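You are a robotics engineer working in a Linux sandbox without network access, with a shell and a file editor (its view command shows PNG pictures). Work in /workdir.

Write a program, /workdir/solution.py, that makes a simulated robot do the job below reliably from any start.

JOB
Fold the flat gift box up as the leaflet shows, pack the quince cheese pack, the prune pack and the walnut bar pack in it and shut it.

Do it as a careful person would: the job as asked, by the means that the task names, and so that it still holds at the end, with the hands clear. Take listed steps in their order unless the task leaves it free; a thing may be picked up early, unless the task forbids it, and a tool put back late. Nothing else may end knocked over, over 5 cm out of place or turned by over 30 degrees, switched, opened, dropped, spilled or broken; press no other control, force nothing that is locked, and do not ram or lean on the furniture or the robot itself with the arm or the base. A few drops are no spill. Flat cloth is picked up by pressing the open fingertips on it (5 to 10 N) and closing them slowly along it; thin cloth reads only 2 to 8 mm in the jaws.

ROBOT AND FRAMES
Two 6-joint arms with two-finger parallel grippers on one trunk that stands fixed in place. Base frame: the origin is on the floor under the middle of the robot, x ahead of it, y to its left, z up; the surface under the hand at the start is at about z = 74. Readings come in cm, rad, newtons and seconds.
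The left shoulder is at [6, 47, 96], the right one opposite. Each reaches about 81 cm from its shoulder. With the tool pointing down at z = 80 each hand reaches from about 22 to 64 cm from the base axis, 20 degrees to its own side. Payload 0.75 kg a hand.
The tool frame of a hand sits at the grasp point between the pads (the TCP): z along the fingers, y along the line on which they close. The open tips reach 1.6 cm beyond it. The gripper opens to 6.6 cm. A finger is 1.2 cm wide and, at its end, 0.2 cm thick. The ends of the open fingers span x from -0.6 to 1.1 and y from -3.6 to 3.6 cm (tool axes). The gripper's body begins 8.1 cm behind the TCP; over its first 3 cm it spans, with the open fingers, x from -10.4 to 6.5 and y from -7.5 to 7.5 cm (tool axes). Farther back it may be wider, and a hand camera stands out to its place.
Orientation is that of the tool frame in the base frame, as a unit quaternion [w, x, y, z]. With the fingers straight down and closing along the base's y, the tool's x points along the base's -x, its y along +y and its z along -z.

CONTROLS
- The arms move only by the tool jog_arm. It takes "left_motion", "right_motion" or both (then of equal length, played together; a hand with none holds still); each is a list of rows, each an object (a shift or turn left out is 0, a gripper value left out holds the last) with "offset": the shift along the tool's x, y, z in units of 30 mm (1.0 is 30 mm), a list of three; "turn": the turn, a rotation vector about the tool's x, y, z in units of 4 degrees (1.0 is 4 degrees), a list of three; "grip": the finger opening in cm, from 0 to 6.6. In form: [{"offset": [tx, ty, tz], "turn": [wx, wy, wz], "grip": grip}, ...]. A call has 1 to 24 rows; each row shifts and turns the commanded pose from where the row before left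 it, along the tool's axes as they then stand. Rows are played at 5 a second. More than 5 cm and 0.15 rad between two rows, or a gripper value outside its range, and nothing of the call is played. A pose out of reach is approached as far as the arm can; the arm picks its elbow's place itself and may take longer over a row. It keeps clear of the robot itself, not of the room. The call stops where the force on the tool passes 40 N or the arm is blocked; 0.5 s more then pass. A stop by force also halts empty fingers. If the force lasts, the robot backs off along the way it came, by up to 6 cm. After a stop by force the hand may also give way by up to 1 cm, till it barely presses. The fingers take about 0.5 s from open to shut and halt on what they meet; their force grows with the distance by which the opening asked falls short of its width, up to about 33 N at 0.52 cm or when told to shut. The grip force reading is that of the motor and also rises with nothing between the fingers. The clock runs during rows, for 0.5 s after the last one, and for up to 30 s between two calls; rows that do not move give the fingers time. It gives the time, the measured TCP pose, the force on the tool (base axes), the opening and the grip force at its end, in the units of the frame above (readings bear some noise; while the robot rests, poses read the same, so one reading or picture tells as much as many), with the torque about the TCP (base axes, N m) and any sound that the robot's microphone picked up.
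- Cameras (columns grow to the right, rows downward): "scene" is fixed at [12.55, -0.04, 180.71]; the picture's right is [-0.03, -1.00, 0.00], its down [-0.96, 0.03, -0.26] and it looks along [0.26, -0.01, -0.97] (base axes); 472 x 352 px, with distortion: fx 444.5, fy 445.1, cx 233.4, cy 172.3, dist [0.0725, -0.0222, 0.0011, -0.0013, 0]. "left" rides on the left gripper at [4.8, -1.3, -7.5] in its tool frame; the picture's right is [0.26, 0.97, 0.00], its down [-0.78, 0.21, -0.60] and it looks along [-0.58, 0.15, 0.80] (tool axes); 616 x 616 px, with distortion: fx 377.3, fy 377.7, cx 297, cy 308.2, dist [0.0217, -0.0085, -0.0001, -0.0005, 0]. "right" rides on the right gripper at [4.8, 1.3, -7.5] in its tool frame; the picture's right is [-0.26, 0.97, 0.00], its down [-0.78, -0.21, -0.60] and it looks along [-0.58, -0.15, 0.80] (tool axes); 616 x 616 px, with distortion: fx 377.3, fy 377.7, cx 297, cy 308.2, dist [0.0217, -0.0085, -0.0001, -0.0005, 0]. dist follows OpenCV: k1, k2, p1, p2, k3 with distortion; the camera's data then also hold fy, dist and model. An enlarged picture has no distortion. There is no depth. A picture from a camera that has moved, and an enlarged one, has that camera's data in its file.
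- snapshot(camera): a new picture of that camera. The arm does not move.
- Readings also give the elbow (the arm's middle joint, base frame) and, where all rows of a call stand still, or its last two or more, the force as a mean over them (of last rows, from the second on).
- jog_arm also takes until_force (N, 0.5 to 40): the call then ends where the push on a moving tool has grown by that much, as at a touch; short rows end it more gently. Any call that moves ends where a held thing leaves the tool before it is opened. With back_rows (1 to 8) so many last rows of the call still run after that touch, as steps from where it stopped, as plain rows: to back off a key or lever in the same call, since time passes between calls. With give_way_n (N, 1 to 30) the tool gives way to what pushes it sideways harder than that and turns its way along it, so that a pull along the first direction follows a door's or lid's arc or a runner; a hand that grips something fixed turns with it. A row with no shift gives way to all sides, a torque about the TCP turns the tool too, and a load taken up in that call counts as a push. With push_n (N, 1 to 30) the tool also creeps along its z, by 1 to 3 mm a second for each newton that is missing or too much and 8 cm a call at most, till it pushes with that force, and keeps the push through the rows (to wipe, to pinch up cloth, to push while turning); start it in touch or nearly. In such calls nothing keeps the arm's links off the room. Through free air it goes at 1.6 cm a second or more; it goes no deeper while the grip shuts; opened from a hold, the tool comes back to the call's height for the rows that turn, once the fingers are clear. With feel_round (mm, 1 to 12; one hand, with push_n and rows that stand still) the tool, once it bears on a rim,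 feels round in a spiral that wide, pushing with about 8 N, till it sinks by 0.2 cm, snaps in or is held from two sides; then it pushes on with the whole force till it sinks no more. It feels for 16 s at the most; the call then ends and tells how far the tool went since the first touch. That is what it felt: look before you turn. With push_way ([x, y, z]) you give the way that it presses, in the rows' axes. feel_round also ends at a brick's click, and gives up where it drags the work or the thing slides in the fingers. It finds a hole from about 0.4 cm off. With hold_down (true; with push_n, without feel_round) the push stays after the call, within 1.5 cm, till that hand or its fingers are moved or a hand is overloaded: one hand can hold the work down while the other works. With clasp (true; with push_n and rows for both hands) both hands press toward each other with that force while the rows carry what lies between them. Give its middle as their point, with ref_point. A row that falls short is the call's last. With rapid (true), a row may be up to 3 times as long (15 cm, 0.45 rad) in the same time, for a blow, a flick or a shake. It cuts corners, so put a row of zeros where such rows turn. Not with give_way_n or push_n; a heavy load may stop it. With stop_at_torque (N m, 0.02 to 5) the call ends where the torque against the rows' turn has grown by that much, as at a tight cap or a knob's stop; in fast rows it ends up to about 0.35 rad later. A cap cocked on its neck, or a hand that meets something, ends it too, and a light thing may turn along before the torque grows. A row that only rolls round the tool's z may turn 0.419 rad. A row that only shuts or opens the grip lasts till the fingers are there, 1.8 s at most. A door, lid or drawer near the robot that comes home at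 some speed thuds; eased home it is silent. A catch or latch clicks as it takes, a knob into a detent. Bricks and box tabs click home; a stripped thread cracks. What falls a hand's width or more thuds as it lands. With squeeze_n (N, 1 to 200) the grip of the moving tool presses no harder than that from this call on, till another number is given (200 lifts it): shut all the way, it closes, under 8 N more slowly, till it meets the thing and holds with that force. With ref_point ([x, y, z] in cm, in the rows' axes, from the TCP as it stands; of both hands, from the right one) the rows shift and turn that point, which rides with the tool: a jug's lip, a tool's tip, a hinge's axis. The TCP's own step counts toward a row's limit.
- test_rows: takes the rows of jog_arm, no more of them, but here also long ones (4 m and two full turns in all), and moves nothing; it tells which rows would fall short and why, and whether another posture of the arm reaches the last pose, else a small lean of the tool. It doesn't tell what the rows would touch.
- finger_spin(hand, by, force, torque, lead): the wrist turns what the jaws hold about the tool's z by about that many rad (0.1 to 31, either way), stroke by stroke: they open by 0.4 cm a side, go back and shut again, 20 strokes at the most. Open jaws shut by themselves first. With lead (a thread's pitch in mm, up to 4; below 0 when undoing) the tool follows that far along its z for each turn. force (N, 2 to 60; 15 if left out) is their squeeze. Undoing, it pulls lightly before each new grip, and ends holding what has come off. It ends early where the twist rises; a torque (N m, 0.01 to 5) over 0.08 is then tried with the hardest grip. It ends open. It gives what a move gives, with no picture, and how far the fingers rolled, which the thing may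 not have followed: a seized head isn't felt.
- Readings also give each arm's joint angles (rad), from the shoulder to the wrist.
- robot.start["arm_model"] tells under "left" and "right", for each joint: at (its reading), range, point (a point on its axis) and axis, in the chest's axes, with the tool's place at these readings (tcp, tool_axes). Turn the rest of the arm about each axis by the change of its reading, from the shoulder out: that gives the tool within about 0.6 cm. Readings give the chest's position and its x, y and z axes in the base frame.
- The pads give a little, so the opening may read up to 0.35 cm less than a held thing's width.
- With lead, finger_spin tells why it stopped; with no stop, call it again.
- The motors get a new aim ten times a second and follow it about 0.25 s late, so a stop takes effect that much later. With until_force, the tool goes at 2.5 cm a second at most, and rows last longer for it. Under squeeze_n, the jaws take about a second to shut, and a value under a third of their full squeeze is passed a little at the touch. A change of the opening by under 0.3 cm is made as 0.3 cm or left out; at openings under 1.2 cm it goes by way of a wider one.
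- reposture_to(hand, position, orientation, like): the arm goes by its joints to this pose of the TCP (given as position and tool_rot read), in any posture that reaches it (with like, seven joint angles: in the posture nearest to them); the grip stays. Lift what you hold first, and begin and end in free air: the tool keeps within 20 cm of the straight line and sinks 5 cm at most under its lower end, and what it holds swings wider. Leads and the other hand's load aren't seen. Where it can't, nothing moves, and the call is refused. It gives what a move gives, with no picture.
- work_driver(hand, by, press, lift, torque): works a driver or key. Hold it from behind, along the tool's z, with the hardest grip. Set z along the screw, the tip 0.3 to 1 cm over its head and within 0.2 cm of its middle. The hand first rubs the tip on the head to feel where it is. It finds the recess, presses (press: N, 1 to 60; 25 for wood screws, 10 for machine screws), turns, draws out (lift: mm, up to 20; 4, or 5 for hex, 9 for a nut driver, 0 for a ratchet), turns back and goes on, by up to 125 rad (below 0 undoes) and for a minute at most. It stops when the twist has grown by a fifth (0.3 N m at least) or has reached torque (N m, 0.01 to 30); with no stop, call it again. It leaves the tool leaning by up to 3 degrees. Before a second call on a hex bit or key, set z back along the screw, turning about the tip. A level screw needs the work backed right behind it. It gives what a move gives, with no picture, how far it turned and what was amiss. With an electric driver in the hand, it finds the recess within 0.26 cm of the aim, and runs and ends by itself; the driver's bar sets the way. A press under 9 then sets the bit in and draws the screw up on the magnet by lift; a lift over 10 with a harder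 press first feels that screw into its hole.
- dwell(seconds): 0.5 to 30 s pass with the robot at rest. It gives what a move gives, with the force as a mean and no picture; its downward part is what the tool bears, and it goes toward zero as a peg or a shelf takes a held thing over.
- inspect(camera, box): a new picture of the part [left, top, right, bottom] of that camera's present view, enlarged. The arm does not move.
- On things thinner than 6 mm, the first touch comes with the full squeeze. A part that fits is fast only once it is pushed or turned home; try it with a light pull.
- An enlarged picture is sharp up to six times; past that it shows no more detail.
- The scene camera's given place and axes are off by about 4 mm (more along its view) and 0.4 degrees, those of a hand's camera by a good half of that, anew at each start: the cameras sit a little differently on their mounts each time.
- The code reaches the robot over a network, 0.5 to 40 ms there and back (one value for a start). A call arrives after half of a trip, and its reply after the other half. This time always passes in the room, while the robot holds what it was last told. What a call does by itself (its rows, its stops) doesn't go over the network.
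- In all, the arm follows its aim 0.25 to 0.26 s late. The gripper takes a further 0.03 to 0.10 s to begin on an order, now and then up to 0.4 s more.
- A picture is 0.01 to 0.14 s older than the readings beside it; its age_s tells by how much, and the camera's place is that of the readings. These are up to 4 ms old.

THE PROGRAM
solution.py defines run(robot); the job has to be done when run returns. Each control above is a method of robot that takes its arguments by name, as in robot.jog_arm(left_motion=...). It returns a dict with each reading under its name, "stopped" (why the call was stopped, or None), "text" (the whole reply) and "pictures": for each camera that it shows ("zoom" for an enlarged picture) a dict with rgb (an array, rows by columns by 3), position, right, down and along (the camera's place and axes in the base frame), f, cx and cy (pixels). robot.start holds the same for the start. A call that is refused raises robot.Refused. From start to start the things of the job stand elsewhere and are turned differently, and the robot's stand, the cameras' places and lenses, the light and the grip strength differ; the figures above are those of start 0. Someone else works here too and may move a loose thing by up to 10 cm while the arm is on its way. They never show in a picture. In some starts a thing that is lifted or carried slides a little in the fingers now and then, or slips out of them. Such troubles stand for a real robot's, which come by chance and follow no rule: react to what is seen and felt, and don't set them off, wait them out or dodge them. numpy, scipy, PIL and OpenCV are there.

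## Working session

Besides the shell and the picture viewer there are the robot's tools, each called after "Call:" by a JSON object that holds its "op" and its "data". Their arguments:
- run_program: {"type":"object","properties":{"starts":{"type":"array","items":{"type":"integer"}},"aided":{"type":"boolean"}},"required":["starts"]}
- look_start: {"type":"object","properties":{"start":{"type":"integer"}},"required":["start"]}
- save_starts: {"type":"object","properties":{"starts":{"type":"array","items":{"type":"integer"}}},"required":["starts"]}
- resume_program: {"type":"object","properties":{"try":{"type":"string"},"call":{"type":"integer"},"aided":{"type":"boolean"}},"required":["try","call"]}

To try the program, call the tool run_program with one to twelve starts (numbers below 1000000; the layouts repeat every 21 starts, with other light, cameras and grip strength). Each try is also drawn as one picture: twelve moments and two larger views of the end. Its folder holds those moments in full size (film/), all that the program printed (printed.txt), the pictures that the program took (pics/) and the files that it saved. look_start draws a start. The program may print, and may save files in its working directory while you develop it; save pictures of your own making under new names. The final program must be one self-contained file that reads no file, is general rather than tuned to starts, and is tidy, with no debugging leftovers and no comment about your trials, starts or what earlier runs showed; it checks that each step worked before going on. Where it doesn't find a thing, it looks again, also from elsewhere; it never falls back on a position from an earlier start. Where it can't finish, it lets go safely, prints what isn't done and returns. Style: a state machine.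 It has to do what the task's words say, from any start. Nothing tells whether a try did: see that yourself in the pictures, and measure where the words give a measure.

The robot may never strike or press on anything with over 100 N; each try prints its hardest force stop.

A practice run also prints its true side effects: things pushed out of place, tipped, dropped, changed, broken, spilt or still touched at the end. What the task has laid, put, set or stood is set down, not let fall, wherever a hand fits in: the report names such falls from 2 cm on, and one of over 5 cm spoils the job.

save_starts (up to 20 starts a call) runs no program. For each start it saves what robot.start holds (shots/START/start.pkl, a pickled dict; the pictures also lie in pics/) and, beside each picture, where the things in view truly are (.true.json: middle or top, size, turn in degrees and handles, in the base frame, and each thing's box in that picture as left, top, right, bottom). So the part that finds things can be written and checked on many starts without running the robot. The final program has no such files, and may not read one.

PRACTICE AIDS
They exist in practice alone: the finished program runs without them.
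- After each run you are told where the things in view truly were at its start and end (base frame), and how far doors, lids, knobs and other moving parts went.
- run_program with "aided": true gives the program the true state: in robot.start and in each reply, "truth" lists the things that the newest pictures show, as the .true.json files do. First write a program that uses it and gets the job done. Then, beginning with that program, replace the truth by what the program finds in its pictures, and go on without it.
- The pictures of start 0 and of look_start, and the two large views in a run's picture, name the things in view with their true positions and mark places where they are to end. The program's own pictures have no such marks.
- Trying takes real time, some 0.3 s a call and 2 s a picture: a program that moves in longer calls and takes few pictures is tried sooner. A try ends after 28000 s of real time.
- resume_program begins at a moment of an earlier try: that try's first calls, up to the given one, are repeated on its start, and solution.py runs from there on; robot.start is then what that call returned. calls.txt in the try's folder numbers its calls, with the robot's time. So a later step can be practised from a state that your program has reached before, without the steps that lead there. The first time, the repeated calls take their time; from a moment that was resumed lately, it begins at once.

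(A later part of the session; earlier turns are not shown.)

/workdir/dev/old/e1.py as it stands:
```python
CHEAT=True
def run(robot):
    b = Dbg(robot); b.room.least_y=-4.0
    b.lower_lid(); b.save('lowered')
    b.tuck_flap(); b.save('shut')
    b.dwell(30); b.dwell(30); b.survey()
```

```bash
cd /workdir/dev; cat task.py dbg.py e1.py mk off.py
```

```text
SIDES, WINGS = ('far', 'near'), ('far_wing', 'near_wing')
EARS = ('far_fe', 'far_be', 'near_fe', 'near_be')
RESTS = [(30, 40, 102), (24, 45, 104), (28, 20, 110), (20, 22, 104), (18, 45, 110)]


class Task(Job):
    """The states: each does a step, checks it and names the next state; a step that fails raises Setback."""

    def orient(self):
        view = View(self.robot.start['pictures']['scene'], 'scene')
        work = np.array([[x, y, TABLE + 2] for x in range(23, 54, 2) for y in range(-44, 38, 2)])
        for h in HANDS:
            def hidden(rest):
                view.screens = silhouette(h, ik(h, np.array(rest, float), DOWN), 6.6)
                return round(view.screened(work).mean(), 2)
            self.rests[h] = min([(x, y * SIDE[h], z) for x, y, z in RESTS], key=hidden)
            self.reposture(h, self.home(h).p, DOWN)
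        self.find(range(-90, 91, 2))
        self.room.foot, score = find_leaflet(self.whole, TABLE)
        self.room.top, edge = find_table(self.whole, TABLE)
        self.room.near_edge = max(edge, PLATE_EDGE)
        log('   room', self.rests, f1(self.room.foot, 0), round(float(score), 2), edge)
        if score < 0.4:
            raise Setback('the leaflet is not in sight')
        self.look([self.overhead(self.corners())])
        return 'calibrate'

    def calibrate(self):
        """Looks at the blank from several postures of each arm, which tells how their readings err."""
        shift = (self.est.box().p - [34, 5, 0]) * [1, 1, 0]
        for h, s in SIDE.items():
            for p, z, yaw in (([33, 4 + 8 * s, 93], [0, -0.2 * s, -1], -70), ([34, 4 + 6 * s, 88], [0.3, -0.7 * s, -1], 20),
                              ([36, 4 + 3 * s, 90], [-0.2, -0.5 * s, -1], -170)):
                aims = [(Aim(p + t * shift, tool(z, rot(UP, s * yaw) @ Y), 6.6),) for t in (1, 0.75, 0.5, 0.25, 0)]
                _, option, _ = self.choose(h, aims, lambda a: [a], enough=2.0, least=0.5)
                if option is not None:
                    self.travel(h, *option)
                    self.look([h])
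            self.travel(h, self.home(h))
        self.survey()
        return 'clear'

    def clear(self):
        """Moves aside the packs that lie where the box is to be folded."""
        for name in PACKS:
            self.locate(name)
        for name in sorted(PACKS, key=lambda name: self.packs[name].p[1]):
            if self.packs[name].corners()[:, 1].max() > CLEAR_Y:
                spot = self.parking(name)
                self.move_pack(name, lambda: spot)
        self.withdraw()
        return 'sides'

    def next_fold(self, names):
        """Of the folds not yet done, the one for which the box stands best."""
        handy = 'near' if self.est.box().p[0] > 37 else 'far'
        return min((name for name in names if name not in self.done), key=lambda name: not name.startswith(handy), default=None)

    def expect(self, name, least):
        if self.angle(name) < least:
            raise Setback(f'the fold "{name}" has sprung back')
        self.done.add(name)

    def sides(self):
        name = self.next_fold(SIDES)
        if name is None:
            return 'ears'
        self.fold_side(name)
        self.expect(name, 80)
        return 'sides'

    def ears(self):
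        name = self.next_fold(EARS)
        if name is None:
            return 'front_up'
        self.fold_ear(name)
        self.expect(name, 65)
        return 'ears'

    def front_up(self):
        if self.angle('front') < 25:
            self.raise_front()
        if self.angle('front') < 25:
            raise Setback('the front wall has sprung back')
        return 'front_top'

    def front_top(self):
        self.crease_top()
        return 'front_roll'

    def front_roll(self):
        self.roll_front()
        return 'front_tabs'

    def front_tabs(self):
        self.seat_tabs()
        self.expect('front', 85)
        self.room.least_y = -6.0
        return 'back_up'

    def back_up(self):
        self.raise_back()
        self.expect('back', 18)
        return 'wings_in'

    def wings_in(self):
        for name in WINGS:
            if self.angle(name) < 40:
                self.fold_wing(name)
                if self.angle(name) < 40:
                    raise Setback('a wing has sprung back')
                return 'wings_in'
        return 'flap_in'

    def flap_in(self):
        if self.angle('flap') < 50:
            self.fold_flap()
        self.expect('flap', 50)
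        return 'wings_upright'

    def wings_upright(self):
        name = self.next_fold(WINGS)
        if name is None:
            return 'lid_up'
        self.crease_wing(name)
        self.expect(name, 82)
        return 'wings_upright'

    def lid_up(self):
        self.stand_lid()
        self.expect('back', 28)
        return 'pack'

    def pack(self):
        name = next((name for name in PACKS if name not in self.done), None)
        if name is None:
            return 'shut_lid'
        self.locate(name)
        self.move_pack(name, lambda: self.berth(name))
        if not self.packed(name):
            raise Setback(f'the {name} pack does not lie flat in the box')
        self.done.add(name)
        return 'pack'

    def shut_lid(self):
        self.survey()
        self.lower_lid()
        self.tuck_flap()
        self.expect('lid', 84)
        return 'finished'

    def unsure(self, state):
        """The folds that a failed step may have left at any angle, with the angles between which to seek them."""
        if state in ('sides', 'ears', 'wings_in', 'wings_upright'):
            return {self.next_fold({'sides': SIDES, 'ears': EARS}.get(state, WINGS)) or 'far_wing': (-21, 105)}
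        return {'front_up': {'front': (0, 90), 'inner': (0, 60)}, 'front_top': {'front': (0, 90), 'top': (0, 90)},
                'front_roll': {'front': (0, 90), 'top': (0, 90), 'inner': (0, 100)}, 'back_up': {'back': (0, 60)},
                'flap_in': {'back': (0, 60), 'flap': (0, 90)}, 'lid_up': {'back': (0, 70), 'lid': (-6, 45)},
                'shut_lid': {'back': (20, 90), 'lid': (0, 90), 'flap': (40, 100)}}.get(state, {})

    def free(self, h):
        """Takes a hand off whatever it touches."""
        a = Aim(*self.pose(h), self.opening(h))
        if self.carrying and h == 'right' and a.grip > 1.5:
            self.carrying = False
            a = a.moved(UP * (self.floor(a.p[:2]) + TIP + 0.4 - a.p[2]))
            self.go({h: [a]}, step=1)
        if h in self.holding:
            self.go({h: [self.holding[h]]})
            self.let_go(h)
        elif a.p[2] < TABLE + 6 or box_gap(self.balls(h), self.est.box()) < 4:
            a = a.moved(0, min(6.6, a.grip + 1.5 * (a.grip > 0.05)))
            back = self.backed(a, 5)
            self.go({h: [a, a, back.moved(UP * max(0, 2 + a.p[2] - back.p[2]))]}, squeeze_n=200)

    def let_everything_go(self):
        for h in sorted(HANDS, key=lambda h: h in self.holding):
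            for _ in range(2):
                try:
                    self.free(h)
                    break
                except Setback:
                    self.holding.pop(h, None)
        self.carrying, self.est.tilt = False, 0.0

    def recover(self, state):
        self.let_everything_go()
        if state != 'orient':
            self.withdraw()
            for h in HANDS:
                self.reposture(h, self.home(h).p, DOWN)
            self.est.loosen(0.7, 2)
            self.survey(**self.unsure(state))

    def work(self, state='orient'):
        setbacks, troubled = 0, False
        while state != 'finished':
            try:
                if troubled:
                    self.recover(state)
                self.mark(state)
                state, troubled, self.tries = getattr(self, state)(), False, 0
            except Setback as setback:
                log('SETBACK', state, self.n, setback)
                setbacks, troubled, self.tries = setbacks + 1, True, self.tries + 1
                if self.tries > 4 or setbacks > 24:
                    self.let_everything_go()
                    print(f'Not done: the step "{state}" and all after it, since {setback}.')
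                    return
        print('The box is folded, packed and shut.')
import pickle, base64, time
T0 = time.time()
class Dbg(Task):
    def __init__(self, robot):
        self.truth = {}; self.n = 0; self.lines = []
        if 'RESUME' in globals():
            self.robot = robot
            d = pickle.loads(base64.b64decode(RESUME[1]))
            class R: start = d['last']; Refused = robot.Refused
            Job.__init__(self, R); self.robot = robot
            self.est.__dict__.update(d.pop('est')); self.room.__dict__.update(d.pop('room'))
            for h, a in d.pop('aim').items(): self.aim[h].__dict__.update(a)
            w = d.pop('whole'); self.whole = View(dict(w, rgb=np.zeros(w['shape'], np.uint8)), 'scene'); self.holding = {h: Aim(**{k: v for k, v in a.items() if k != 'folds'}) for h, a in d.pop('holding').items()}
            for n, k in d.pop('packs', {}).items(): self.packs[n] = Pack(n, 0, 0, 0, 0); self.packs[n].__dict__.update(k)
            self.__dict__.update(d); self.resumed = RESUME[0]
        else:
            Job.__init__(self, robot); self.resumed = None
        self.note(robot.start, 'start', {})
    def note(self, r, control, args):
        with open('trace.pkl', 'ab') as f: pickle.dump((self.n, dict(self.sent), {k: v for k, v in r.items() if k != 'pictures'}, {h: (a.p, a.R, a.force) for h, a in self.aim.items()}, control, self.est.x.copy()), f)
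        for x in r.get('truth') or []: self.truth[x['name'].replace('flat gift box ', '')] = dict(x, seen=self.n)
        odd = [l for l in r['text'].split('\n') if l and l.split(':')[0] not in r and 'times; it has' not in l]
        if odd: log('  ODD', self.n, odd)
        if r.get('stopped'): log('  STOP', self.n, r['stopped'][:150])
        for key in r:
            if 'sound' in key or 'heard' in key: log('  SOUND', self.n, r[key])
        if control in ('snapshot', 'inspect'):
            cam = args['camera']; pic = r['pictures'][cam if control == 'snapshot' else 'zoom']
            with open(f'pic{self.n}.pkl', 'wb') as f: pickle.dump(dict(pic, rgb=cv2.imencode('.png', pic['rgb'])[1], cam=cam + ('' if control == 'snapshot' else '_zoom'), est=dict(self.est.__dict__)), f)
    def call(self, control, **args):
        r = Job.call(self, control, **args); self.n += 1; self.note(r, control, args); return r
    def save(self, name, quiet=False):
        d = {k: v for k, v in self.__dict__.items() if k not in ('robot', 'last', 'est', 'aim', 'room', 'resumed', 'whole', 'holding', 'packs')}
        d['packs'] = {n: k.__dict__ for n, k in self.packs.items()}
        d['whole'] = dict(self.whole.pic, rgb=None, shape=self.whole.pic['rgb'].shape); d['holding'] = {h: a.__dict__ for h, a in self.holding.items()}
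        d.update(est=self.est.__dict__, room=self.room.__dict__, aim={h: a.__dict__ for h, a in self.aim.items()}, last={k: v for k, v in self.last.items() if k != 'pictures'})
        with open(f'ck_{name}.pkl', 'wb') as f: pickle.dump(d, f)
        if not quiet: log('CK', name, self.n, 't=%d' % self.last['clock'])
    def mark(self, state):
        log(f'== {state} n={self.n} t={self.last["clock"]:.0f} real={time.time()-T0:.0f}')
        if self.whole is not None and not self.tries: self.save(f'{state}{self.n}', True)
    def true_angles(self): return {SHORT[k]: v['now'] for k, v in self.truth.items() if 'now' in v}
    def fine(self, names=('front', 'top', 'inner')):
        T = self.true_angles(); return '/'.join(str(T.get(n)) for n in names)
    def angs(self, every=False):
        now = {SHORT[k] + ('' if v['seen'] == self.n else '?'): round(v['now']) for k, v in sorted(self.truth.items()) if 'now' in v}
        old = getattr(self, 'shown', {}); self.shown = {k.strip('?'): v for k, v in now.items()}
        return ' '.join(f'{k}={v}' for k, v in now.items() if (every and v) or old.get(k.strip('?'), 0) != v)
    def boxs(self):
        v = self.truth.get('flat gift box')
        if v is None: return ''
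        s = f"box={v['centre'][0]},{v['centre'][1]},{v['yaw']:.0f}" + (f" tilt {v['tilt']}" if v['tilt'] else '') + ('' if v['seen'] == self.n else '?')
        old = getattr(self, 'shownbox', ''); self.shownbox = s
        return '' if s == old else s
    def show(self, tag='', hs=''):
        s = f'[{self.n}] {tag}'; B = self.est.box()
        for h in ([hs] if hs in HANDS else HANDS if hs else []):
            p, R = self.pose(h); a = self.aim[h]
            s += f' {h[0]}:{f1((p+R@a.at-B.p+[0,0,.15])@B.R,1)} e={f1(self.miss(h)@B.R,1)} F={[round(v) for v in self.last[h+"_force"]]} g={self.opening(h)}'
        log(s.replace(', ', ','), self.angs(), self.boxs())
    def seen(self, tag, share, good):
        E = self.est; T = self.true_angles(); v = self.truth.get('flat gift box')
        bad = {n: f'{a:.0f}/{T[n]:.0f}' for n, a in E.box().ang.items() if n in T and abs(a - T[n]) > 3}
        d = f1(np.r_[E.x[:2] - v['centre'][:2], math.degrees(E.x[2]) - v['yaw']]) if v else f1(np.r_[E.x[:2], math.degrees(E.x[2])])
        log(f'[{self.n}] look {tag} {share:.2f} {good:.0f} d={d}'.replace(', ', ','), ('WRONG ' + str(bad).replace("'", '')) if bad else '', self.angs() if T else {n: round(a) for n, a in E.box().ang.items() if abs(a) > 2}, self.boxs())
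        if CHEAT:
            for n in bad: E.expect(2, **{n: T[n]})
    def seen_pack(self, name, view, pack, share):
        t = [v for k, v in self.truth.items() if k.startswith(name)]
        if pack is None: return log(f'[{self.n}] pack {name} {view.cam[0]} NONE')
        d = np.r_[pack.p[:2], math.degrees(pack.yaw)]
        if t: d -= [*t[0]['centre'][:2], t[0]['yaw']]; d[2] = (d[2] + 90) % 180 - 90
        B = self.est.box(); v = self.truth.get('flat gift box'); more = ''
        if t and v and pack.p[2] > TABLE: more = f"true in box {f1((np.array(t[0]['centre']) - v['centre']) @ Rz(math.radians(v['yaw'])))} {(t[0]['yaw'] - v['yaw']) % 180:.0f} tilt {t[0]['tilt']}"
        log(f'[{self.n}] pack {name} {view.cam[0]} {share:.2f} d={f1(d)} {"SIDE" if pack.size[2] > 3 else ""} {more}'.replace(', ', ','))
CHEAT = False
def run(robot):
    b = Dbg(robot)
    b.work(re.sub(r'\d+$', '', b.resumed) if b.resumed else 'orient')
    log('END', b.angs(True), 'real=%d' % (time.time() - T0))
#!/usr/bin/env python3
import sys,glob,base64,pickle,py_compile,os
os.chdir('/workdir/dev'); a=sys.argv[1:]
src='\n\n'.join(open(f).read() for f in ['base.py','kin.py','model.py','see.py','plan.py','arms.py','job.py','task.py','dbg.py']+[x for x in a if x.endswith('.py')])
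rest=[x for x in a if not x.endswith('.py')]
if rest:
    f=sorted(glob.glob(f'/workdir/runs/{rest[0].zfill(3)}*/ck_{rest[1]}.pkl'))[-1]; raw=open(f,'rb').read()
    src+=f'\nRESUME=({rest[1]!r},{base64.b64encode(raw)!r})\n'; print('resume',f.split('/')[-2],'call',pickle.loads(raw)['n'])
src+='''
_run=run
def run(robot):
    import traceback
    try: _run(robot)
    except Exception: log(traceback.format_exc()[-700:])
'''
open('../solution.py','w').write(src); py_compile.compile('../solution.py',doraise=True)
import sys,json,pickle,glob
sys.path.insert(0,'/workdir/dev')
for _f in ('base','kin','model','see','plan','arms','job','task'): exec(open(f'/workdir/dev/{_f}.py').read())
def load(f):
    d=json.load(open(f.replace('.png','.json')))
    for k in ('position','right','down','along','dist'):
        if k in d: d[k]=np.array(d[k],float)
    d['rgb']=cv2.imread(f)[...,::-1].copy(); return d
def sheet(ims,cols,path='/tmp/a.png',size=None):
    if size: ims=[cv2.resize(i,size,interpolation=cv2.INTER_AREA) for i in ims]
    ims=list(ims)
    while len(ims)%cols: ims.append(ims[0]*0)
    cv2.imwrite(path,np.vstack([np.hstack(ims[i:i+cols]) for i in range(0,len(ims),cols)])[...,::-1])

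def rundir(n=None):
    if isinstance(n,str): return '/workdir/runs/'+n
    return sorted(glob.glob('/workdir/runs/*'))[-1] if n is None else glob.glob('/workdir/runs/%03d*'%n)[0]
def trace(n=None):
    out=[]
    with open(rundir(n)+'/trace.pkl','rb') as f:
        while True:
            try:
                t=pickle.load(f)
                if out and 'left_position' not in t[2]: t[2].update({k:v for k,v in out[-1][2].items() if k not in t[2]})
                out.append(t)
            except EOFError: return out

def picn(n,run=None):
    d=pickle.load(open(rundir(run)+f'/pic{n}.pkl','rb')); d['rgb']=cv2.imdecode(d['rgb'],-1); return d
def picns(run=None): return sorted(int(f.split('pic')[-1][:-4]) for f in glob.glob(rundir(run)+'/pic*.pkl'))

def draw(box,w):
    im=w.pic['rgb'].copy(); k,L,u,n,backed=visible_rim(box,w)
    for p,b in zip(u,backed): cv2.circle(im,tuple(np.round(p).astype(int)),1,(0,255,255) if b else (255,0,0),-1)
    if hasattr(w,'match'):
        k,t,r,wt,bk=w.match
        for p in t[(wt>0)&(np.abs(r)<1.5)]: cv2.circle(im,tuple(np.round(p).astype(int)),1,(0,255,0),-1)
    return im
def truebox(r,box=None):
    T={x['name'].replace('flat gift box ',''):x for x in r['truth']}
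    if 'flat gift box' not in T: return box
    c=T['flat gift box']['centre']; b=Box(c[0],c[1],math.radians(T['flat gift box']['yaw']))
    for k,x in T.items():
        if 'now' in x: b.ang[SHORT[k]]=x['now']
    return b

def mkview(n,T,run=None):
    p=picn(n,run); h=p['cam'].split('_')[0]; r=T[n][2]
    if h=='scene': return View(p,h)
    tl=(np.array(r[h+'_position']),qmat(r[h+'_tool_rot'])); q=ik(h,*tl,joints(r,h))
    return View(p,h,q,tl)

exec(open('/workdir/dev/dbg.py').read())
def offjob(run,name):
    global RESUME
    f=sorted(glob.glob(f'/workdir/runs/{run:03d}*/ck_{name}.pkl'))[-1]; RESUME=(name,base64.b64encode(open(f,'rb').read()))
    class R: Refused=ValueError; start=pickle.loads(open(f,'rb').read())['last']
    import os; os.chdir('/tmp')
    return Dbg(R)
def why(h,aims,room,box):
    for a in aims:
        q,e,bey=postures(h,a.p,a.R); B=placed_balls(a.p,a.R,e,hand_balls(6.6 if a.grip is None else a.grip))
        pl=[plate_gap(B[i:i+1]) for i in range(len(B))]
        print('  ease %.1f plate %.1f(ball %d) leaflet %.1f table %.1f box %.1f'%(ease(q)-3*bey,min(pl)+.3,np.argmin(pl),room.leaflet_gap(B)-.3,(B[FINGERS:,2]-B[FINGERS:,3]).min()-TABLE,box_gap(B[FINGERS:],box.bent(a.folds or {}))+1.2),f1(q,2),f1(a.p))
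def grab(b,f):
    got={}
    def stop(*a,**k): got['a']=a; got['k']=k; raise StopIteration
    b.arrange=stop
    try: f(b)
    except StopIteration: pass
    return got['a'],got['k']
```

```bash
cd /workdir/dev; cat see.py
```

```text
HINGES = [n for n in PANELS if n != 'base']
SLOTS = [[(s * 2.9, -8.69), (s * 6.55, -8.69), (s * 6.55, -8.22), (s * 2.9, -8.22)][::-s] for s in (1, -1)]
def inside(poly, x, y):
    poly = np.asarray(poly); ax, ay = poly[:, 0, None], poly[:, 1, None]
    bx, by = np.roll(ax, -1, 0), np.roll(ay, -1, 0)
    cross = ((ay > y) != (by > y)) & (x < (bx - ax) * (y - ay) / (by - ay + 1e-12) + ax)
    return cross.sum(0) % 2 == 1
def rim_samples(gap=0.45):
    """Points along the panels' edges: panel, place, outward normal, and whether a crease runs there."""
    rows = []
    for k, (name, (_, _, _, poly)) in enumerate(PANELS.items()):
        for loop in [poly] + (SLOTS if name == 'base' else []):
            for a, b in zip(loop, loop[1:] + loop[:1]):
                a, b = np.array(a), np.array(b); L = np.linalg.norm(b - a)
                n = np.array([b[1] - a[1], a[0] - b[0]]) / L
                m = max(1, int(L / gap))
                if L > 0.6: rows += [(k, *(a + (b - a) * (i + .5) / m), *n) for i in range(m)]
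    rows = np.array(rows); k = rows[:, 0].astype(int); P, N = rows[:, 1:3], rows[:, 3:5]
    other = np.full(len(k), -1)
    for j, (_, _, _, poly) in enumerate(PANELS.values()):
        other[inside(poly, *(P + N * 0.06).T) & (k != j)] = j
    other[(k == 0) & (np.abs(P[:, 0]) < 7) & (np.abs(P[:, 1]) < 9)] = -1
    return k, P, N, other
RIM = rim_samples()
class Box:
    def __init__(self, x, y, yaw, z=74.15):
        self.p = np.array([x, y, z], float); self.R = Rz(yaw); self.ang = {n: 0.0 for n in HINGES}
    def copy(self):
        b = Box(0, 0, 0); b.p, b.R, b.ang = self.p.copy(), self.R.copy(), dict(self.ang); return b
    def bent(self, folds):
        box = self.copy()
        box.ang.update(folds)
        return box
    @property
    def yaw(self): return math.atan2(self.R[1, 0], self.R[0, 0])
    def frames(self):
        f = panel_frames(self.ang)
        return np.array([self.R @ f[n][0] for n in PANELS]), np.array([self.p + self.R @ f[n][1] for n in PANELS])
    def point(self, name, x, y, z=0.0):
        R, t = panel_frames(self.ang)[name]
        return self.p + self.R @ (R @ [x, y, z] + t)
class View:
    """A picture with its camera's place (p, R), which the estimate keeps up to date."""
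    def __init__(self, pic, cam, q=None, tool=None):
        self.pic, self.cam, self.q, self.tool = pic, cam, q, tool
        self.screens = np.zeros((0, 4))
        self.R0 = Rot.from_matrix(np.column_stack([pic['right'], pic['down'], pic['along']])).as_matrix(); self.p0 = np.array(pic['position'], float)
        self.p, self.R = self.p0, self.R0
        self.h, self.w = pic['rgb'].shape[:2]
        self.balance(0.0)
    def balance(self, cast):
        """Takes a colour cast out of the picture."""
        self.rgb = (self.pic['rgb'].astype(np.float32) + 6) * np.exp([-cast / 2, 0, cast / 2]).astype(np.float32)
        rgb = cv2.GaussianBlur(self.rgb, (0, 0), 0.8)
        self.warm, self.light = np.log(rgb[..., 0] / rgb[..., 2]), np.log(rgb[..., 0] + rgb[..., 1])
    def place(self): return self.p, self.R
    def project(self, P):
        C = (np.atleast_2d(P) - self.p) @ self.R; pic = self.pic
        z = np.maximum(C[:, 2], 0.5); x, y = C[:, 0] / z, C[:, 1] / z
        if 'dist' in pic:
            k1, k2, p1, p2, k3 = pic['dist']; r2 = np.minimum(x * x + y * y, 2.0); k = 1 + r2 * (k1 + r2 * (k2 + r2 * k3))
            x, y = x * k + 2 * p1 * x * y + p2 * (r2 + 2 * x * x), y * k + p1 * (r2 + 2 * y * y) + 2 * p2 * x * y
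        return np.column_stack([pic['f'] * x + pic['cx'], pic.get('fy', pic['f']) * y + pic['cy']])
    def rays(self, u):
        pic = self.pic; u = np.atleast_2d(np.asarray(u, float))
        K = np.array([[pic['f'], 0, pic['cx']], [0, pic.get('fy', pic['f']), pic['cy']], [0, 0, 1]])
        xy = cv2.undistortPoints(u[:, None, :], K, np.array(pic.get('dist', np.zeros(5)), float))[:, 0]
        return np.column_stack([xy, np.ones(len(xy))]) @ self.place()[1].T
    def on_plane(self, u, z):
        p = self.place()[0]; d = self.rays(u)
        return p + d * ((z - p[2]) / d[:, 2])[:, None]
    def screened(self, W):
        d, c = W - self.p, self.screens[:, :3] - self.p
        far = np.linalg.norm(d, axis=1)[:, None]
        along = d / far @ c.T; t = np.clip(along, 0, far)
        return ((c * c).sum(1) - 2 * t * along + t * t < self.screens[:, 3] ** 2).any(1)
    def sample(self, img, u):
        u = u.astype(np.float32)
        return cv2.remap(img, u[..., 0], u[..., 1], cv2.INTER_LINEAR, borderMode=cv2.BORDER_REPLICATE)
def ray_hits(Rs, ts, eye, P):
    """For each panel, the fraction of the way from eye to P at which the ray passes through it (inf if it doesn't)."""
    out = np.full((len(Rs), len(P)), np.inf)
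    for j, (_, _, _, poly) in enumerate(PANELS.values()):
        o = (eye - ts[j]) @ Rs[j]; d = (P - eye) @ Rs[j]
        s = -o[2] / np.where(np.abs(d[:, 2]) < 1e-9, 1e-9, d[:, 2])
        ok = (s > 0) & inside(poly, o[0] + s * d[:, 0], o[1] + s * d[:, 1])
        out[j, ok] = s[ok]
    return out
def visible_rim(box, view):
    """The rim points in sight: panel, place in it, picture point, picture normal, and whether card lies behind."""
    k, P, N, other = RIM; Rs, ts = box.frames(); eye, cam = view.place()
    L = np.column_stack([P, np.zeros(len(P))]); W = np.einsum('nij,nj->ni', Rs[k], L) + ts[k]
    out = np.einsum('nij,nj->ni', Rs[k][:, :, :2], N); up = Rs[k][:, :, 2]; along = np.cross(up, out)
    side = np.cross(along, W - eye); side /= np.linalg.norm(side, axis=1)[:, None]
    side *= np.sign((side * out).sum(1))[:, None]
    L[:, 2] = np.sign((side * up).sum(1)) * CARD / 2; W = W + up * L[:, 2:]
    u = view.project(W); n = view.project(W + side * 0.05) - u; t = view.project(W + along * 0.05) - u
    t /= np.linalg.norm(t, axis=1)[:, None] + 1e-9; t = np.column_stack([t[:, 1], -t[:, 0]]); n = t * np.sign((t * n).sum(1))[:, None]
    ok = ((W - eye) @ cam[:, 2] > 3) & (u > 4).all(1) & (u[:, 0] < view.w - 5) & (u[:, 1] < view.h - 5)
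    depth = np.linalg.norm(W - eye, axis=1); ok &= ~view.screened(W)
    hits = ray_hits(Rs, ts, eye, W + side * 0.1); hits[k, np.arange(len(k))] = np.inf
    ok &= ~((hits.min(0) - 1) * depth < -0.25)
    backed = np.isfinite(ray_hits(Rs, ts, eye, W + side * 0.2)).any(0) | np.isfinite(ray_hits(Rs, ts, eye, W + side * 0.6)).any(0)
    bent = np.abs((Rs[k][:, :, 2] * Rs[other][:, :, 2]).sum(1)) < 0.8
    ok &= (other < 0) | (bent & (~backed | (other > k)))
    ok &= ~(backed & (np.abs(hits.min(0) - 1) * depth < 0.5) & (other < 0) & (np.abs(up[:, 2]) > 0.95))
    return k[ok], L[ok], u[ok], n[ok], backed[ok]
def find_edges(view, u, n, backed, reach):
    """Seeks the card's edge along each normal; gives the offset in pixels and a weight."""
    s = np.arange(-reach - 3, reach + 4, 1.0); line = u[:, None, :] + n[:, None, :] * s[None, :, None]
    warm, light = view.sample(view.warm, line), view.sample(view.light, line)
    mid = slice(3, -3); near = np.exp(-0.5 * (s[mid] / (0.8 * reach + 1)) ** 2)
    drop = warm[:, 2:-4] - warm[:, 4:-2]
    clear = (warm[:, :-6] > 0.1) & (warm[:, 6:] < -0.1) & (warm[:, :-6] - warm[:, 6:] > 0.45)
    step = np.abs(light[:, 2:-4] - light[:, 4:-2])
    both = (warm[:, :-6] > 0.25) & (warm[:, 6:] > 0.25) & (step > 0.04)
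    raw = np.where(backed[:, None], step, drop)
    score = np.where(backed[:, None], np.minimum(step, 0.3) * both, drop * clear) * near
    score *= (line[:, mid] > 2).all(2) & (line[:, mid, 0] < view.w - 3) & (line[:, mid, 1] < view.h - 3)
    score[:, 1:-1] *= (raw[:, 1:-1] >= raw[:, :-2]) & (raw[:, 1:-1] >= raw[:, 2:]); score[:, [0, -1]] = 0
    i = np.clip(score.argmax(1), 1, score.shape[1] - 2); r = np.arange(len(u))
    a, b, c = raw[r, i - 1], raw[r, i], raw[r, i + 1]
    off = s[mid][i] + np.clip(0.5 * (a - c) / np.minimum(a - 2 * b + c, -1e-6), -0.5, 0.5)
    return off, (score[r, i] > 0) * np.where(backed, 0.4, 1.0)
PLACE, ANGLES, SCENE = slice(0, 3), slice(3, 17), slice(17, 23)
OFFSET = {'left': slice(23, 29), 'right': slice(41, 47)}
MOUNT = {'left': slice(29, 35), 'right': slice(47, 53)}
LOCAL = {'left': slice(35, 41), 'right': slice(53, 59)}
LOCAL_SD = np.repeat([0.08, 0.003], 3)
BELOW = {n: [k for k, m in enumerate(PANELS) if n in (m, PANELS[m][0], PANELS[m][0] and PANELS[PANELS[m][0]][0], PANELS[m][0] and PANELS[PANELS[m][0]][0] and PANELS[PANELS[PANELS[m][0]][0]][0])] for n in HINGES}
class Estimate:
    """The box's place and folds, with the errors of the arms' readings and of the cameras' places: mean x, covariance C."""
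    tilt = 0.0
    def __init__(self, table=74.0):
        self.x = np.zeros(59); sd = np.zeros(59); self.table = table
        sd[PLACE] = 3, 3, 0.1; sd[ANGLES] = 0.2; sd[SCENE] = 0.4, 0.4, 0.6, 0.007, 0.007, 0.007
        for h in OFFSET:
            sd[OFFSET[h]] = 0.012, 0.006, 0.008, 0.055, 0.03, 0.06; sd[MOUNT[h]] = np.repeat([0.2, 0.004], 3); sd[LOCAL[h]] = LOCAL_SD
        self.C = np.diag(sd ** 2); self.seen_at = {}
    def box(self, x=None):
        x = self.x if x is None else x
        b = Box(*x[PLACE], self.table + CARD / 2); b.ang = dict(zip(HINGES, x[ANGLES]), tilt=self.tilt); return b
    def index(self, name): return 3 + HINGES.index(name)
    def reset(self, i, value, sd):
        if value is not None: self.x[i] = value
        self.C[i, :] = self.C[:, i] = 0; self.C[i, i] = sd ** 2
    def expect(self, sd=5.0, **angles):
        for name, a in angles.items(): self.reset(self.index(name), a, sd)
    def loosen(self, cm, deg):
        self.C[PLACE, PLACE] += np.diag([cm, cm, math.radians(deg)]) ** 2
    def sd(self, name): return math.sqrt(self.C[self.index(name), self.index(name)])
    def kept(self, h, q):
        if h not in self.seen_at: return 0.0
        return math.exp(-np.sum(((q - self.seen_at[h]) / [0.3, 0.3, 0.5, 0.7, 0.7, 1.0]) ** 2))
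    def true_pose(self, h, q, x=None, kept=None):
        x = self.x if x is None else x; e = x[LOCAL[h]] * (self.kept(h, q) if kept is None else kept)
        p, R = fk(h, q + x[OFFSET[h]])
        return p + e[:3], rotv(e[3:]) @ R
    def camera(self, view, x):
        if view.cam == 'scene': return view.p0 + x[SCENE][:3], rotv(x[SCENE][3:]) @ view.R0
        p, R = self.true_pose(view.cam, view.q, x, 1.0); m = x[MOUNT[view.cam]]; p0, R0 = view.tool
        return p + R @ (R0.T @ (view.p0 - p0) + m[:3]), R @ rotv(m[3:]) @ R0.T @ view.R0
    def admit(self, view):
        h = view.cam
        if h != 'scene':
            k = self.kept(h, view.q); s = LOCAL[h]; self.seen_at[h] = view.q
            self.x[s] *= k; self.C[s, :] *= k; self.C[:, s] *= k; self.C[s, s] += np.diag(LOCAL_SD ** 2) * (1 - k * k + 0.01)
        view.p, view.R = self.camera(view, self.x)
        return view
    def slopes(self, view, x, box, k, W, n):
        """How far each rim point W of panel k moves along its picture normal n for each unknown."""
        u = view.project(W)
        g = np.column_stack([((view.project(W + 0.01 * e) - u) * n).sum(1) / 0.01 for e in np.eye(3)])
        J = np.zeros((len(W), len(x))); J[:, :2] = g[:, :2]; J[:, 2] = np.cross(W - box.p, g)[:, 2]
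        Rs, ts = box.frames()
        for j, name in enumerate(HINGES):
            _, pt, ax, _ = PANELS[name]; m = np.isin(k, BELOW[name])
            J[m, 3 + j] = np.cross(W[m] - Rs[j + 1] @ [*pt, 0] - ts[j + 1], g[m]) @ (Rs[j + 1] @ [*ax, 0]) * math.pi / 180
        G = -np.column_stack([g, np.cross(W - view.p, g)])
        h = view.cam
        for i in np.r_[SCENE] if h == 'scene' else np.r_[OFFSET[h], MOUNT[h], LOCAL[h]]:
            y = x.copy(); y[i] += 1e-4; p, R = self.camera(view, y)
            J[:, i] = G @ np.r_[p - view.p, logR(R @ view.R.T)] / 1e-4
        return J
    def scan(self, views, x, name, low, high):
        """The angle of one fold at which most of the rim beyond it lies on edges in the pictures."""
        x, angles, scores = x.copy(), np.arange(low, high + 1, 3.0), []
        for a in angles:
            x[self.index(name)] = a; box = self.box(x); score = 0
            for w in views:
                k, _, u, n, backed = visible_rim(box, w); m = np.isin(k, BELOW[name])
                if m.any():
                    off, wt = find_edges(w, u[m], n[m], backed[m], 7)
                    score += (wt * np.exp(-(off / 4.5) ** 2) - 0.15 * (1 - 0.6 * backed[m])).sum()
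            scores.append(score)
        return angles[np.argmax(scores)], max(scores)
    def fit(self, views, reaches=(20, 12, 8, 5, 4, 3), x=None, skip=()):
        """Fits everything to the card's edges in these views; gives mean, covariance and the share of the rim that matched."""
        x = (self.x if x is None else x).copy(); info = np.linalg.inv(self.C)
        for reach in reaches:
            box = self.box(x); found = []
            for w in views:
                w.p, w.R = self.camera(w, x)
                k, L, u, n, backed = visible_rim(box, w)
                keep = ~np.isin(k, skip); k, L, u, n, backed = k[keep], L[keep], u[keep], n[keep], backed[keep]
                if len(k) == 0: continue
                r = max(3, int(reach * (0.5 if w.cam == 'scene' and 'dist' in w.pic else 1)))
                off, wt = find_edges(w, u, n, backed, r)
                found.append((w, k, L, u + n * off[:, None], n, wt * (~backed | (reach <= 12)), backed, r))
            for inner in range(3):
                box = self.box(x); Rs, ts = box.frames(); H = info.copy(); g = info @ (self.x - x); good = total = 0
                for w, k, L, target, n, wt, backed, r in found:
                    w.p, w.R = self.camera(w, x); W = np.einsum('nij,nj->ni', Rs[k], L) + ts[k]
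                    miss = ((w.project(W) - target) * n).sum(1); J = self.slopes(w, x, box, k, W, n)
                    weight = wt / (1 + (miss / max(1.0, r / (2 + 2 * inner))) ** 2) ** 2 / (3 * max(1, r / 6)) ** 2
                    H += J.T @ (J * weight[:, None]); g -= J.T @ (weight * miss); w.match = (k, target, miss, wt, backed)
                    good += (wt * (np.abs(miss) < 1.5)).sum(); total += (1 - 0.6 * backed).sum()
                x += np.linalg.solve(H, g)
        for w in views: w.p, w.R = self.camera(w, x)
        C = np.linalg.inv(H)
        return x, (C + C.T) / 2, good / max(total, 1), good


CELL = 0.5
MAP_LOW, MAP_SHAPE = np.array([5.0, -70.0]), (160, 290)


def plan_points(z):
    """The cells of the table's map as points at this height; rows run along x, columns along y."""
    i, j = np.indices(MAP_SHAPE)
    return np.column_stack([MAP_LOW[0] + CELL * i.ravel(), MAP_LOW[1] + CELL * j.ravel(), np.full(i.size, z)])


def plan_view(view, z):
    """The picture's warmth on the table's map, and which cells are in sight."""
    P = plan_points(z)
    u = view.project(P)
    seen = (u > 1).all(1) & (u < [view.w - 2, view.h - 2]).all(1) & ~view.screened(P) & ((P - view.p) @ view.R[:, 2] > 3)
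    return view.sample(view.warm, u.reshape(*MAP_SHAPE, 2)), seen.reshape(MAP_SHAPE)


def colour_casts(view, z):
    """How much warmer than usual the blue table looks: one value, or none if too little of it shows."""
    warm, seen = plan_view(view, z)
    x, y, _ = plan_points(z).T.reshape(3, *MAP_SHAPE)
    table = warm[seen & (warm < 0.03) & (x > 28) & (x < 58) & (np.abs(y) < 44)]
    return [float(np.percentile(table, 40)) + 0.28] if len(table) > 400 else []


def find_box(view, box, turns):
    """The place (x, y, yaw) at which the box's outline best parts card from table, and how well it does, up to 1."""
    warm, seen = plan_view(view, box.p[2])
    card = ((warm > 0.18) * 1.0 - (warm < -0.1)) * seen
    half, best = 84, (-1e9, None)
    padded = np.pad(card.astype(np.float32), half)
    for turn in turns:
        turned = box.copy()
        turned.R = Rz(box.yaw + math.radians(turn))
        shape = np.zeros((2 * half + 1,) * 2, np.uint8)
        for R, t, panel in zip(*turned.frames(), PANELS.values()):
            P = np.array([t + R @ [*c, 0] for c in panel[3]])
            P = view.p + (P - view.p) * ((box.p[2] - view.p[2]) / (P[:, 2] - view.p[2]))[:, None]
            cv2.fillPoly(shape, [np.round(((P - box.p)[:, 1::-1] / CELL + half) * 16).astype(np.int32)], 1, shift=4)
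        kernel = np.ones((7, 7), np.uint8)
        weights = 0.15 * shape + (shape - cv2.erode(shape, kernel)) - (cv2.dilate(shape, kernel) - shape).astype(float)
        score = cv2.matchTemplate(padded, weights.astype(np.float32), cv2.TM_CCORR) / np.abs(weights).sum()
        i, j = np.unravel_index(score.argmax(), score.shape)
        best = max(best, (score[i, j], (*(MAP_LOW + CELL * np.array([i, j])), turned.yaw)))
    return best[1], best[0]


LEAFLET, LEAFLET_LEAN = (42.0, 33.0), 0.33


def find_leaflet(view, z):
    """The ends of the leaflet's foot, the right one first, and how well its pale margin stands out, up to 1."""
    logs = np.log(cv2.GaussianBlur(view.rgb, (0, 0), 0.6))
    half, height = LEAFLET[0] / 2, np.linspace(1.5, 16, 8)
    rim = np.array([(u, 0, 0, 1) for u in np.linspace(1 - half, half - 1, 24)] + [(s * half, v, -s, 0) for s in (1, -1) for v in height])

    def scores(places, gap):
        x, y, yaw = places.T[:, :, None]
        colours = []
        for u, v in ((rim[:, :2] + rim[:, 2:] * gap).T, (rim[:, :2] - rim[:, 2:] * gap).T):
            back = v * math.sin(LEAFLET_LEAN)
            P = np.stack(np.broadcast_arrays(x + back * np.cos(yaw) - u * np.sin(yaw), y + back * np.sin(yaw) + u * np.cos(yaw),
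                                             z + v * math.cos(LEAFLET_LEAN)), -1)
            pixels = view.project(P.reshape(-1, 3)).reshape(len(places), -1, 2)
            colours.append(view.sample(logs, pixels))
        paper, beyond = colours
        pale = np.abs(paper[..., 0] - paper[..., 2] - 0.08) < 0.24
        step = np.minimum(paper[..., 0] - beyond[..., 0], 2.5 * (paper[..., 2] - beyond[..., 2]) + 0.1)
        return (np.clip(step / 0.4, 0, 1) * pale).mean(1)

    grid = np.array(list(itertools.product(np.arange(40, 78, 1.2), np.arange(-24, 37, 2.0), np.radians(range(-36, 37, 4)))))
    near = np.array(list(itertools.product(np.arange(-2, 2.1, 0.4), np.arange(-3, 3.1, 0.6), np.radians(range(-4, 5)))))
    near = near + grid[scores(grid, 1.5).argmax()]
    fine = scores(near, 0.9) + scores(near, 1.5)
    x, y, yaw = near[fine.argmax()]
    return [np.array([x - s * half * math.sin(yaw), y + s * half * math.cos(yaw)]) for s in (-1, 1)], fine.max() / 2


def find_table(view, z):
    """The cells of the map that lie on the table, and the x of its near edge."""
    warm, seen = plan_view(view, z)
    blue = cv2.morphologyEx(((warm < -0.16) & seen).astype(np.uint8), cv2.MORPH_OPEN, np.ones((3, 3), np.uint8))
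    top = cv2.fillConvexPoly(np.zeros_like(blue), cv2.convexHull(cv2.findNonZero(blue)), 1) > 0
    first = blue.argmax(0)[blue.any(0)]
    return top, MAP_LOW[0] + CELL * np.percentile(first, 20)


PACKS = {'quince': (7.0, 4.5, 2.2), 'prune': (8.5, 4.8, 2.2), 'walnut': (8.0, 4.0, 2.0)}
CUBE = np.array(list(itertools.product((-0.5, 0.5), (-0.5, 0.5), (0, 1))))


class Pack:
    """A pack whose size is its length, its width and its height as it lies."""

    def __init__(self, name, x, y, yaw, floor, size=None):
        self.name, self.p, self.yaw = name, np.array([x, y, floor], float), yaw
        self.size = np.array(PACKS[name] if size is None else size)

    def corners(self, margin=0.0):
        return self.p + (CUBE * (self.size + [2 * margin, 2 * margin, 0])) @ Rz(self.yaw).T

    def balls(self):
        spots = np.array([[u, v, 0.5] for u in (-0.33, 0, 0.33) for v in (-0.22, 0.22)]) * self.size
        return np.column_stack([self.p + spots @ Rz(self.yaw).T, np.full(6, 2.0)])

    def covers(self, P, margin=0.0):
        return (np.abs((P - self.p) @ Rz(self.yaw))[:, :2] < self.size[:2] / 2 + margin).all(1)


def pack_tint(name, rgb):
    """About 1 where a pixel has the pack's colour, 0 on the table, the card and the labels."""
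    r, g, b = np.moveaxis(np.log(cv2.GaussianBlur(rgb, (0, 0), 0.6)), -1, 0)
    warm, green = r - b, g - (r + b) / 2
    tints = {'quince': (warm - 0.62) / 0.35 * (green > -0.06), 'prune': -green / 0.28 * (warm < 0.3), 'walnut': (green - 0.22 * np.maximum(warm, 0)) / 0.24}
    return np.clip(tints[name], 0, 1)


def find_pack(view, name, floor_at, allowed):
    """The pack whose outline best fits its colour in the allowed part of the map, and the share of the outline that fits."""
    tint = pack_tint(name, view.rgb)
    P = plan_points(floor_at(None) + 1.8)
    u = view.project(P)
    seen = (u > 1).all(1) & (u < [view.w - 2, view.h - 2]).all(1) & allowed(P)
    mapped = np.pad(view.sample(tint, u.reshape(*MAP_SHAPE, 2)) * seen.reshape(MAP_SHAPE), 16).astype(np.float32)
    cells = np.column_stack([*(np.indices((33, 33)).reshape(2, -1) - 16) * CELL, np.zeros(33 * 33)])
    best = (0.12, None)
    for yaw in np.radians(range(0, 180, 12)):
        core, body, near, far = (Pack(name, 0, 0, yaw, 0).covers(cells, m) for m in (-1.1, 0.1, 1.0, 2.5))
        ring, around = body & ~core, far & ~near
        score = cv2.matchTemplate(mapped, (ring / ring.sum() - 1.5 * around / around.sum()).reshape(33, 33).astype(np.float32), cv2.TM_CCORR)
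        if score.max() > best[0]:
            best = score.max(), (*(MAP_LOW + CELL * np.array(np.unravel_index(score.argmax(), score.shape))), yaw)
    if best[1] is None:
        return None, 0.0
    rough = Pack(name, *best[1], floor_at(best[1][:2]))
    level = rough.p[2] + 1.5
    points = view.on_plane(np.argwhere(tint > 0.45)[:, ::-1], level)
    count, labels = cv2.connectedComponents((tint > 0.45).astype(np.uint8))
    labels = labels[tint > 0.45]
    sizes = np.bincount(labels[rough.covers(points, 0.5)], minlength=count)
    points = points[(sizes[labels] > 0.1 * sizes.max()) & rough.covers(points, 3.0)]
    ways = np.array([[*polar(a), 0] for a in range(0, 360, 12)])
    fits = []
    for size in (rough.size, rough.size[[0, 2, 1]]):
        def misses(v):
            C = Pack(name, *v[:3], rough.p[2], size).corners() - view.p
            outline = view.p + C * ((level - view.p[2]) / C[:, 2:])
            return np.r_[(points @ ways.T).max(0) - (outline @ ways.T).max(0) - v[3], 2 * (v[3] + 0.1)]
        fit = least_squares(misses, [*rough.p[:2], rough.yaw, -0.1], loss='cauchy', f_scale=0.15)
        fits.append((np.mean(np.abs(fit.fun) < 0.3) - 0.15 * len(fits), Pack(name, *fit.x[:3], rough.p[2], size)))
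    return max(fits, key=lambda f: f[0])[::-1]
```

```bash
cd /workdir/dev; ./l 044_start0 170 | sed -n 1,60p; cat s; cat l; cat v; cat /tmp/ed.py
```

```text
== orient n=0 t=0 real=0
   find [38.5, 11.0, 0.17] 0.84
   room {'left': (30, 40, 102), 'right': (30, -40, 102)} [[68.0, 3.0], [58.0, 44.0]] 0.97 21.5
[4] look s 0.93 374 d=[-0.3,-0.5,0.4]   box=38.2,10.6,9
== calibrate n=4 t=3 real=8
[6] look l 0.85 144 d=[-0.3,-0.2,0.4]   
[8] look l 0.96 95 d=[-0.3,-0.2,0.4]   
[11] look l 0.92 86 d=[-0.3,-0.1,0.3]   
[15] look r 0.84 178 d=[-0.3,-0.2,0.3]   
[17] look r 0.88 112 d=[-0.3,-0.2,0.1]   
[19] look r 0.73 132 d=[-0.4,-0.2,0.2]   
[21] look s 0.93 374 d=[-0.3,-0.2,0.2]   
== clear n=21 t=48 real=58
[22] pack quince s 0.97 d=[-0.2,0.1,1.9]  
[23] pack quince s 1.00 d=[-0.3,0.0,1.1]  
[24] pack prune s 1.00 d=[-0.3,0.2,-0.9]  
[25] pack prune s 1.00 d=[-0.5,0.2,-0.5]  
[26] pack walnut s 0.97 d=[-0.1,0.2,-1.8]  
[27] pack walnut s 1.00 d=[-0.2,0.1,0.5]  
   pack walnut 1.5 (0, 1, 0)
[29] pack walnut r 1.00 d=[-0.5,-0.2,1.2]  
[32] grasp r:[-10.8,-34.8,0.1] e=[-0.4,-0.0,-0.2] F=[-1,-1,5] g=3.94  
[36] down r:[-12.3,-38.1,0.2] e=[-0.2,-0.2,-0.1] F=[1,2,3] g=3.94  
[39] pack walnut r 1.00 d=[-0.5,-0.3,-0.8]  
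   pack quince 1.5 (0, 1, 0)
[41] pack quince r 0.97 d=[-0.5,-0.2,0.8]  
[44] grasp r:[-1.7,-31.6,0.4] e=[-0.2,-0.2,-0.1] F=[1,1,2] g=0.0  
SETBACK clear 44 the quince pack is not between the fingers
[49] look s 0.93 375 d=[-0.3,-0.2,0.3]   
== clear n=49 t=82 real=105
[50] pack quince s 0.90 d=[-0.4,0.1,1.8]  
[51] pack quince s 1.00 d=[-0.4,-0.0,1.0]  
[52] pack prune s 1.00 d=[-0.3,0.2,-0.9]  
[53] pack prune s 1.00 d=[-0.5,0.2,-0.5]  
[54] pack walnut s 1.00 d=[-0.1,0.1,-1.6]  
[55] pack walnut s 1.00 d=[-0.2,0.1,-1.0]  
   pack quince 1.5 (0, 1, 0)
[57] pack quince r 0.97 d=[-0.6,-0.2,0.5]  
[60] grasp r:[2.2,-25.5,0.2] e=[-0.1,0.0,-0.3] F=[-2,-1,4] g=4.45  
[63] down r:[-0.3,-39.1,0.2] e=[-0.2,-0.2,-0.3] F=[-1,0,5] g=4.45  
[66] pack quince r 1.00 d=[-0.6,-0.1,0.4]  
== sides n=67 t=103 real=133
   choose left -0.2 (-6, -6, -1) [4.0, -8.0, 0.6, -0.2, 0.7, -0.7]
   place [42.0, 4.0, -0.09] 1.8
[69] look r 0.89 50 d=[-0.3,-0.3,0.3]   
[72] look l 0.92 53 d=[-0.4,-0.3,0.2]   box=38.3,10.7,9
[75] dragged l:[8.6,14.4,0.5] e=[-0.2,0.5,-0.1] F=[-10,8,16] g=4.93 r:[1.9,-9.8,0.7] e=[-1.0,0.8,0.1] F=[3,10,4] g=4.96 near_wing=1 box=42.9,5.1,-4
[80] look s 0.93 376 d=[-0.4,-0.2,0.6]   box=43.0,4.9,-4
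   choose left 1.3 (-6, 4, 1) [4.0, -8.0, 0.6, -0.2, 0.7, -0.7]
[82] look r 0.84 118 d=[-0.4,-0.2,0.5]   
[85] look l 0.61 95 d=[-0.5,-0.3,-0.4]   box=43.1,5.0,-3
[87] look l* 0.54 56 d=[-0.5,-0.3,-0.5]   
[88] down l:[-14.3,-5.9,-0.2] e=[0.1,0.1,-0.3] F=[-2,3,7] g=6.6  
[90] in l:[-13.7,-5.9,-0.2] e=[0.1,0.1,-0.2] F=[-16,9,7] g=6.6  
[91] up l:[-12.3,-5.9,3.4] e=[-0.7,0.1,-0.8] F=[-14,4,2] g=6.6 near=44 box=43.1,4.9,-3
[92] more l:[-9.3,-6.0,4.9] e=[2.3,0.0,0.7] F=[-5,-3,3] g=6.6 near=84 
[94] look l* 0.49 61 d=[-0.5,-0.2,-0.5]  near=40 
[98] over l:[-5.5,-6.4,2.6] e=[-0.5,-0.2,0.1] F=[-13,11,12] g=3.64 near_be=-9 near_fe=-9 near=140 
[99] held l:[-5.3,-6.3,2.4] e=[-0.3,-0.2,-0.1] F=[-8,5,10] g=3.6 near_be=-21 near_fe=-21 near=144 box=43.2,5.0,-3
[104] look s 0.85 385 d=[-0.4,-0.2,0.5]  near_be=-8 near_fe=-8 near=85 box=43.3,5.2,-4
#!/usr/bin/env python3
# s [run] : compact summary of all starts of a run
import sys,glob,re
pre=sys.argv[1] if len(sys.argv)>1 else sorted(glob.glob('/workdir/runs/*'))[-1].split('/')[-1][:3]
for d in sorted(glob.glob(f'/workdir/runs/{pre}*')):
    try: L=open(d+'/log.txt').read().split('\n')
    except OSError: print(d,'no log'); continue
    out=[]; last=None; wrong={}
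    for i,l in enumerate(L):
        if l.startswith('=='):
            s=l.split()
            if s[1]!=last: out.append(f'{s[1]}{s[2][2:]}')
            last=s[1]
        elif l.startswith('SETBACK'): out.append('\n  !! '+l[8:130]+'\n    ')
        elif l.startswith('   place'): out.append('>')
        elif 'Error' in l or l.startswith('  File'): out.append('\n'+l)
        elif l.startswith('END'): out.append('\n  '+l)
        elif 'SOUND' in l and 'click' not in l: out.append('['+l.strip()[6:60]+']')
        elif 'SOUND' in l: out.append('click')
        m=re.search(r'WRONG \{(.*?)\}',l)
        if m and '?' not in m[1]:
            for w in m[1].split(', '):
                n,v=w.split(': '); a,b=map(float,v.split('/'))
                if abs(a-b)>9 and abs(a-b-wrong.get(n,0))>5: out.append(f'({n} {v})')
                wrong[n]=a-b
    print(d.split('/')[-1],' '.join(out))
#!/bin/bash
# l [runprefix] : log
d=$(ls -d /workdir/runs/${1}* | tail -1); cut -c1-${2:-190} $d/log.txt | sed 's/np.float64//g'
#!/usr/bin/env python3
import sys,glob,os
exec(open('/workdir/dev/off.py').read())
a=sys.argv[1:]; run=None; W=460
while a and a[0][0] in 'rw':
    if a[0][0]=='r': run=int(a[0][1:])
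    else: W=int(a[0][1:])
    a=a[1:]
ns=picns(run)
if a: ns=[n for x in a for n in ns if int(x.split('-')[0])<=n<=int(x.split('-')[-1])]
ims=[]
for n in ns:
    p=picn(n,run); im=p['rgb']; s=W/max(im.shape[:2]); ims.append((cv2.resize(im,None,fx=s,fy=s,interpolation=cv2.INTER_AREA),f'{n} {p["cam"]}'))
Hh=max(i.shape[0] for i,_ in ims); out=[]
for im,n in ims:
    o=np.zeros((Hh,W,3),np.uint8); o[:im.shape[0],:min(W,im.shape[1])]=im[:,:W]; cv2.putText(o,n,(4,16),0,.55,(255,255,0),2); out.append(o)
sheet(out,min(len(out),max(1,1900//W)))
print(rundir(run),ns)
def sub(s,a,b,n=1):
    assert a in s, a
    return s.replace(a,b,n)
def between(s,a,b,new):
    i=s.index(a); j=s.index(b,i); return s[:i]+new+s[j:]
```

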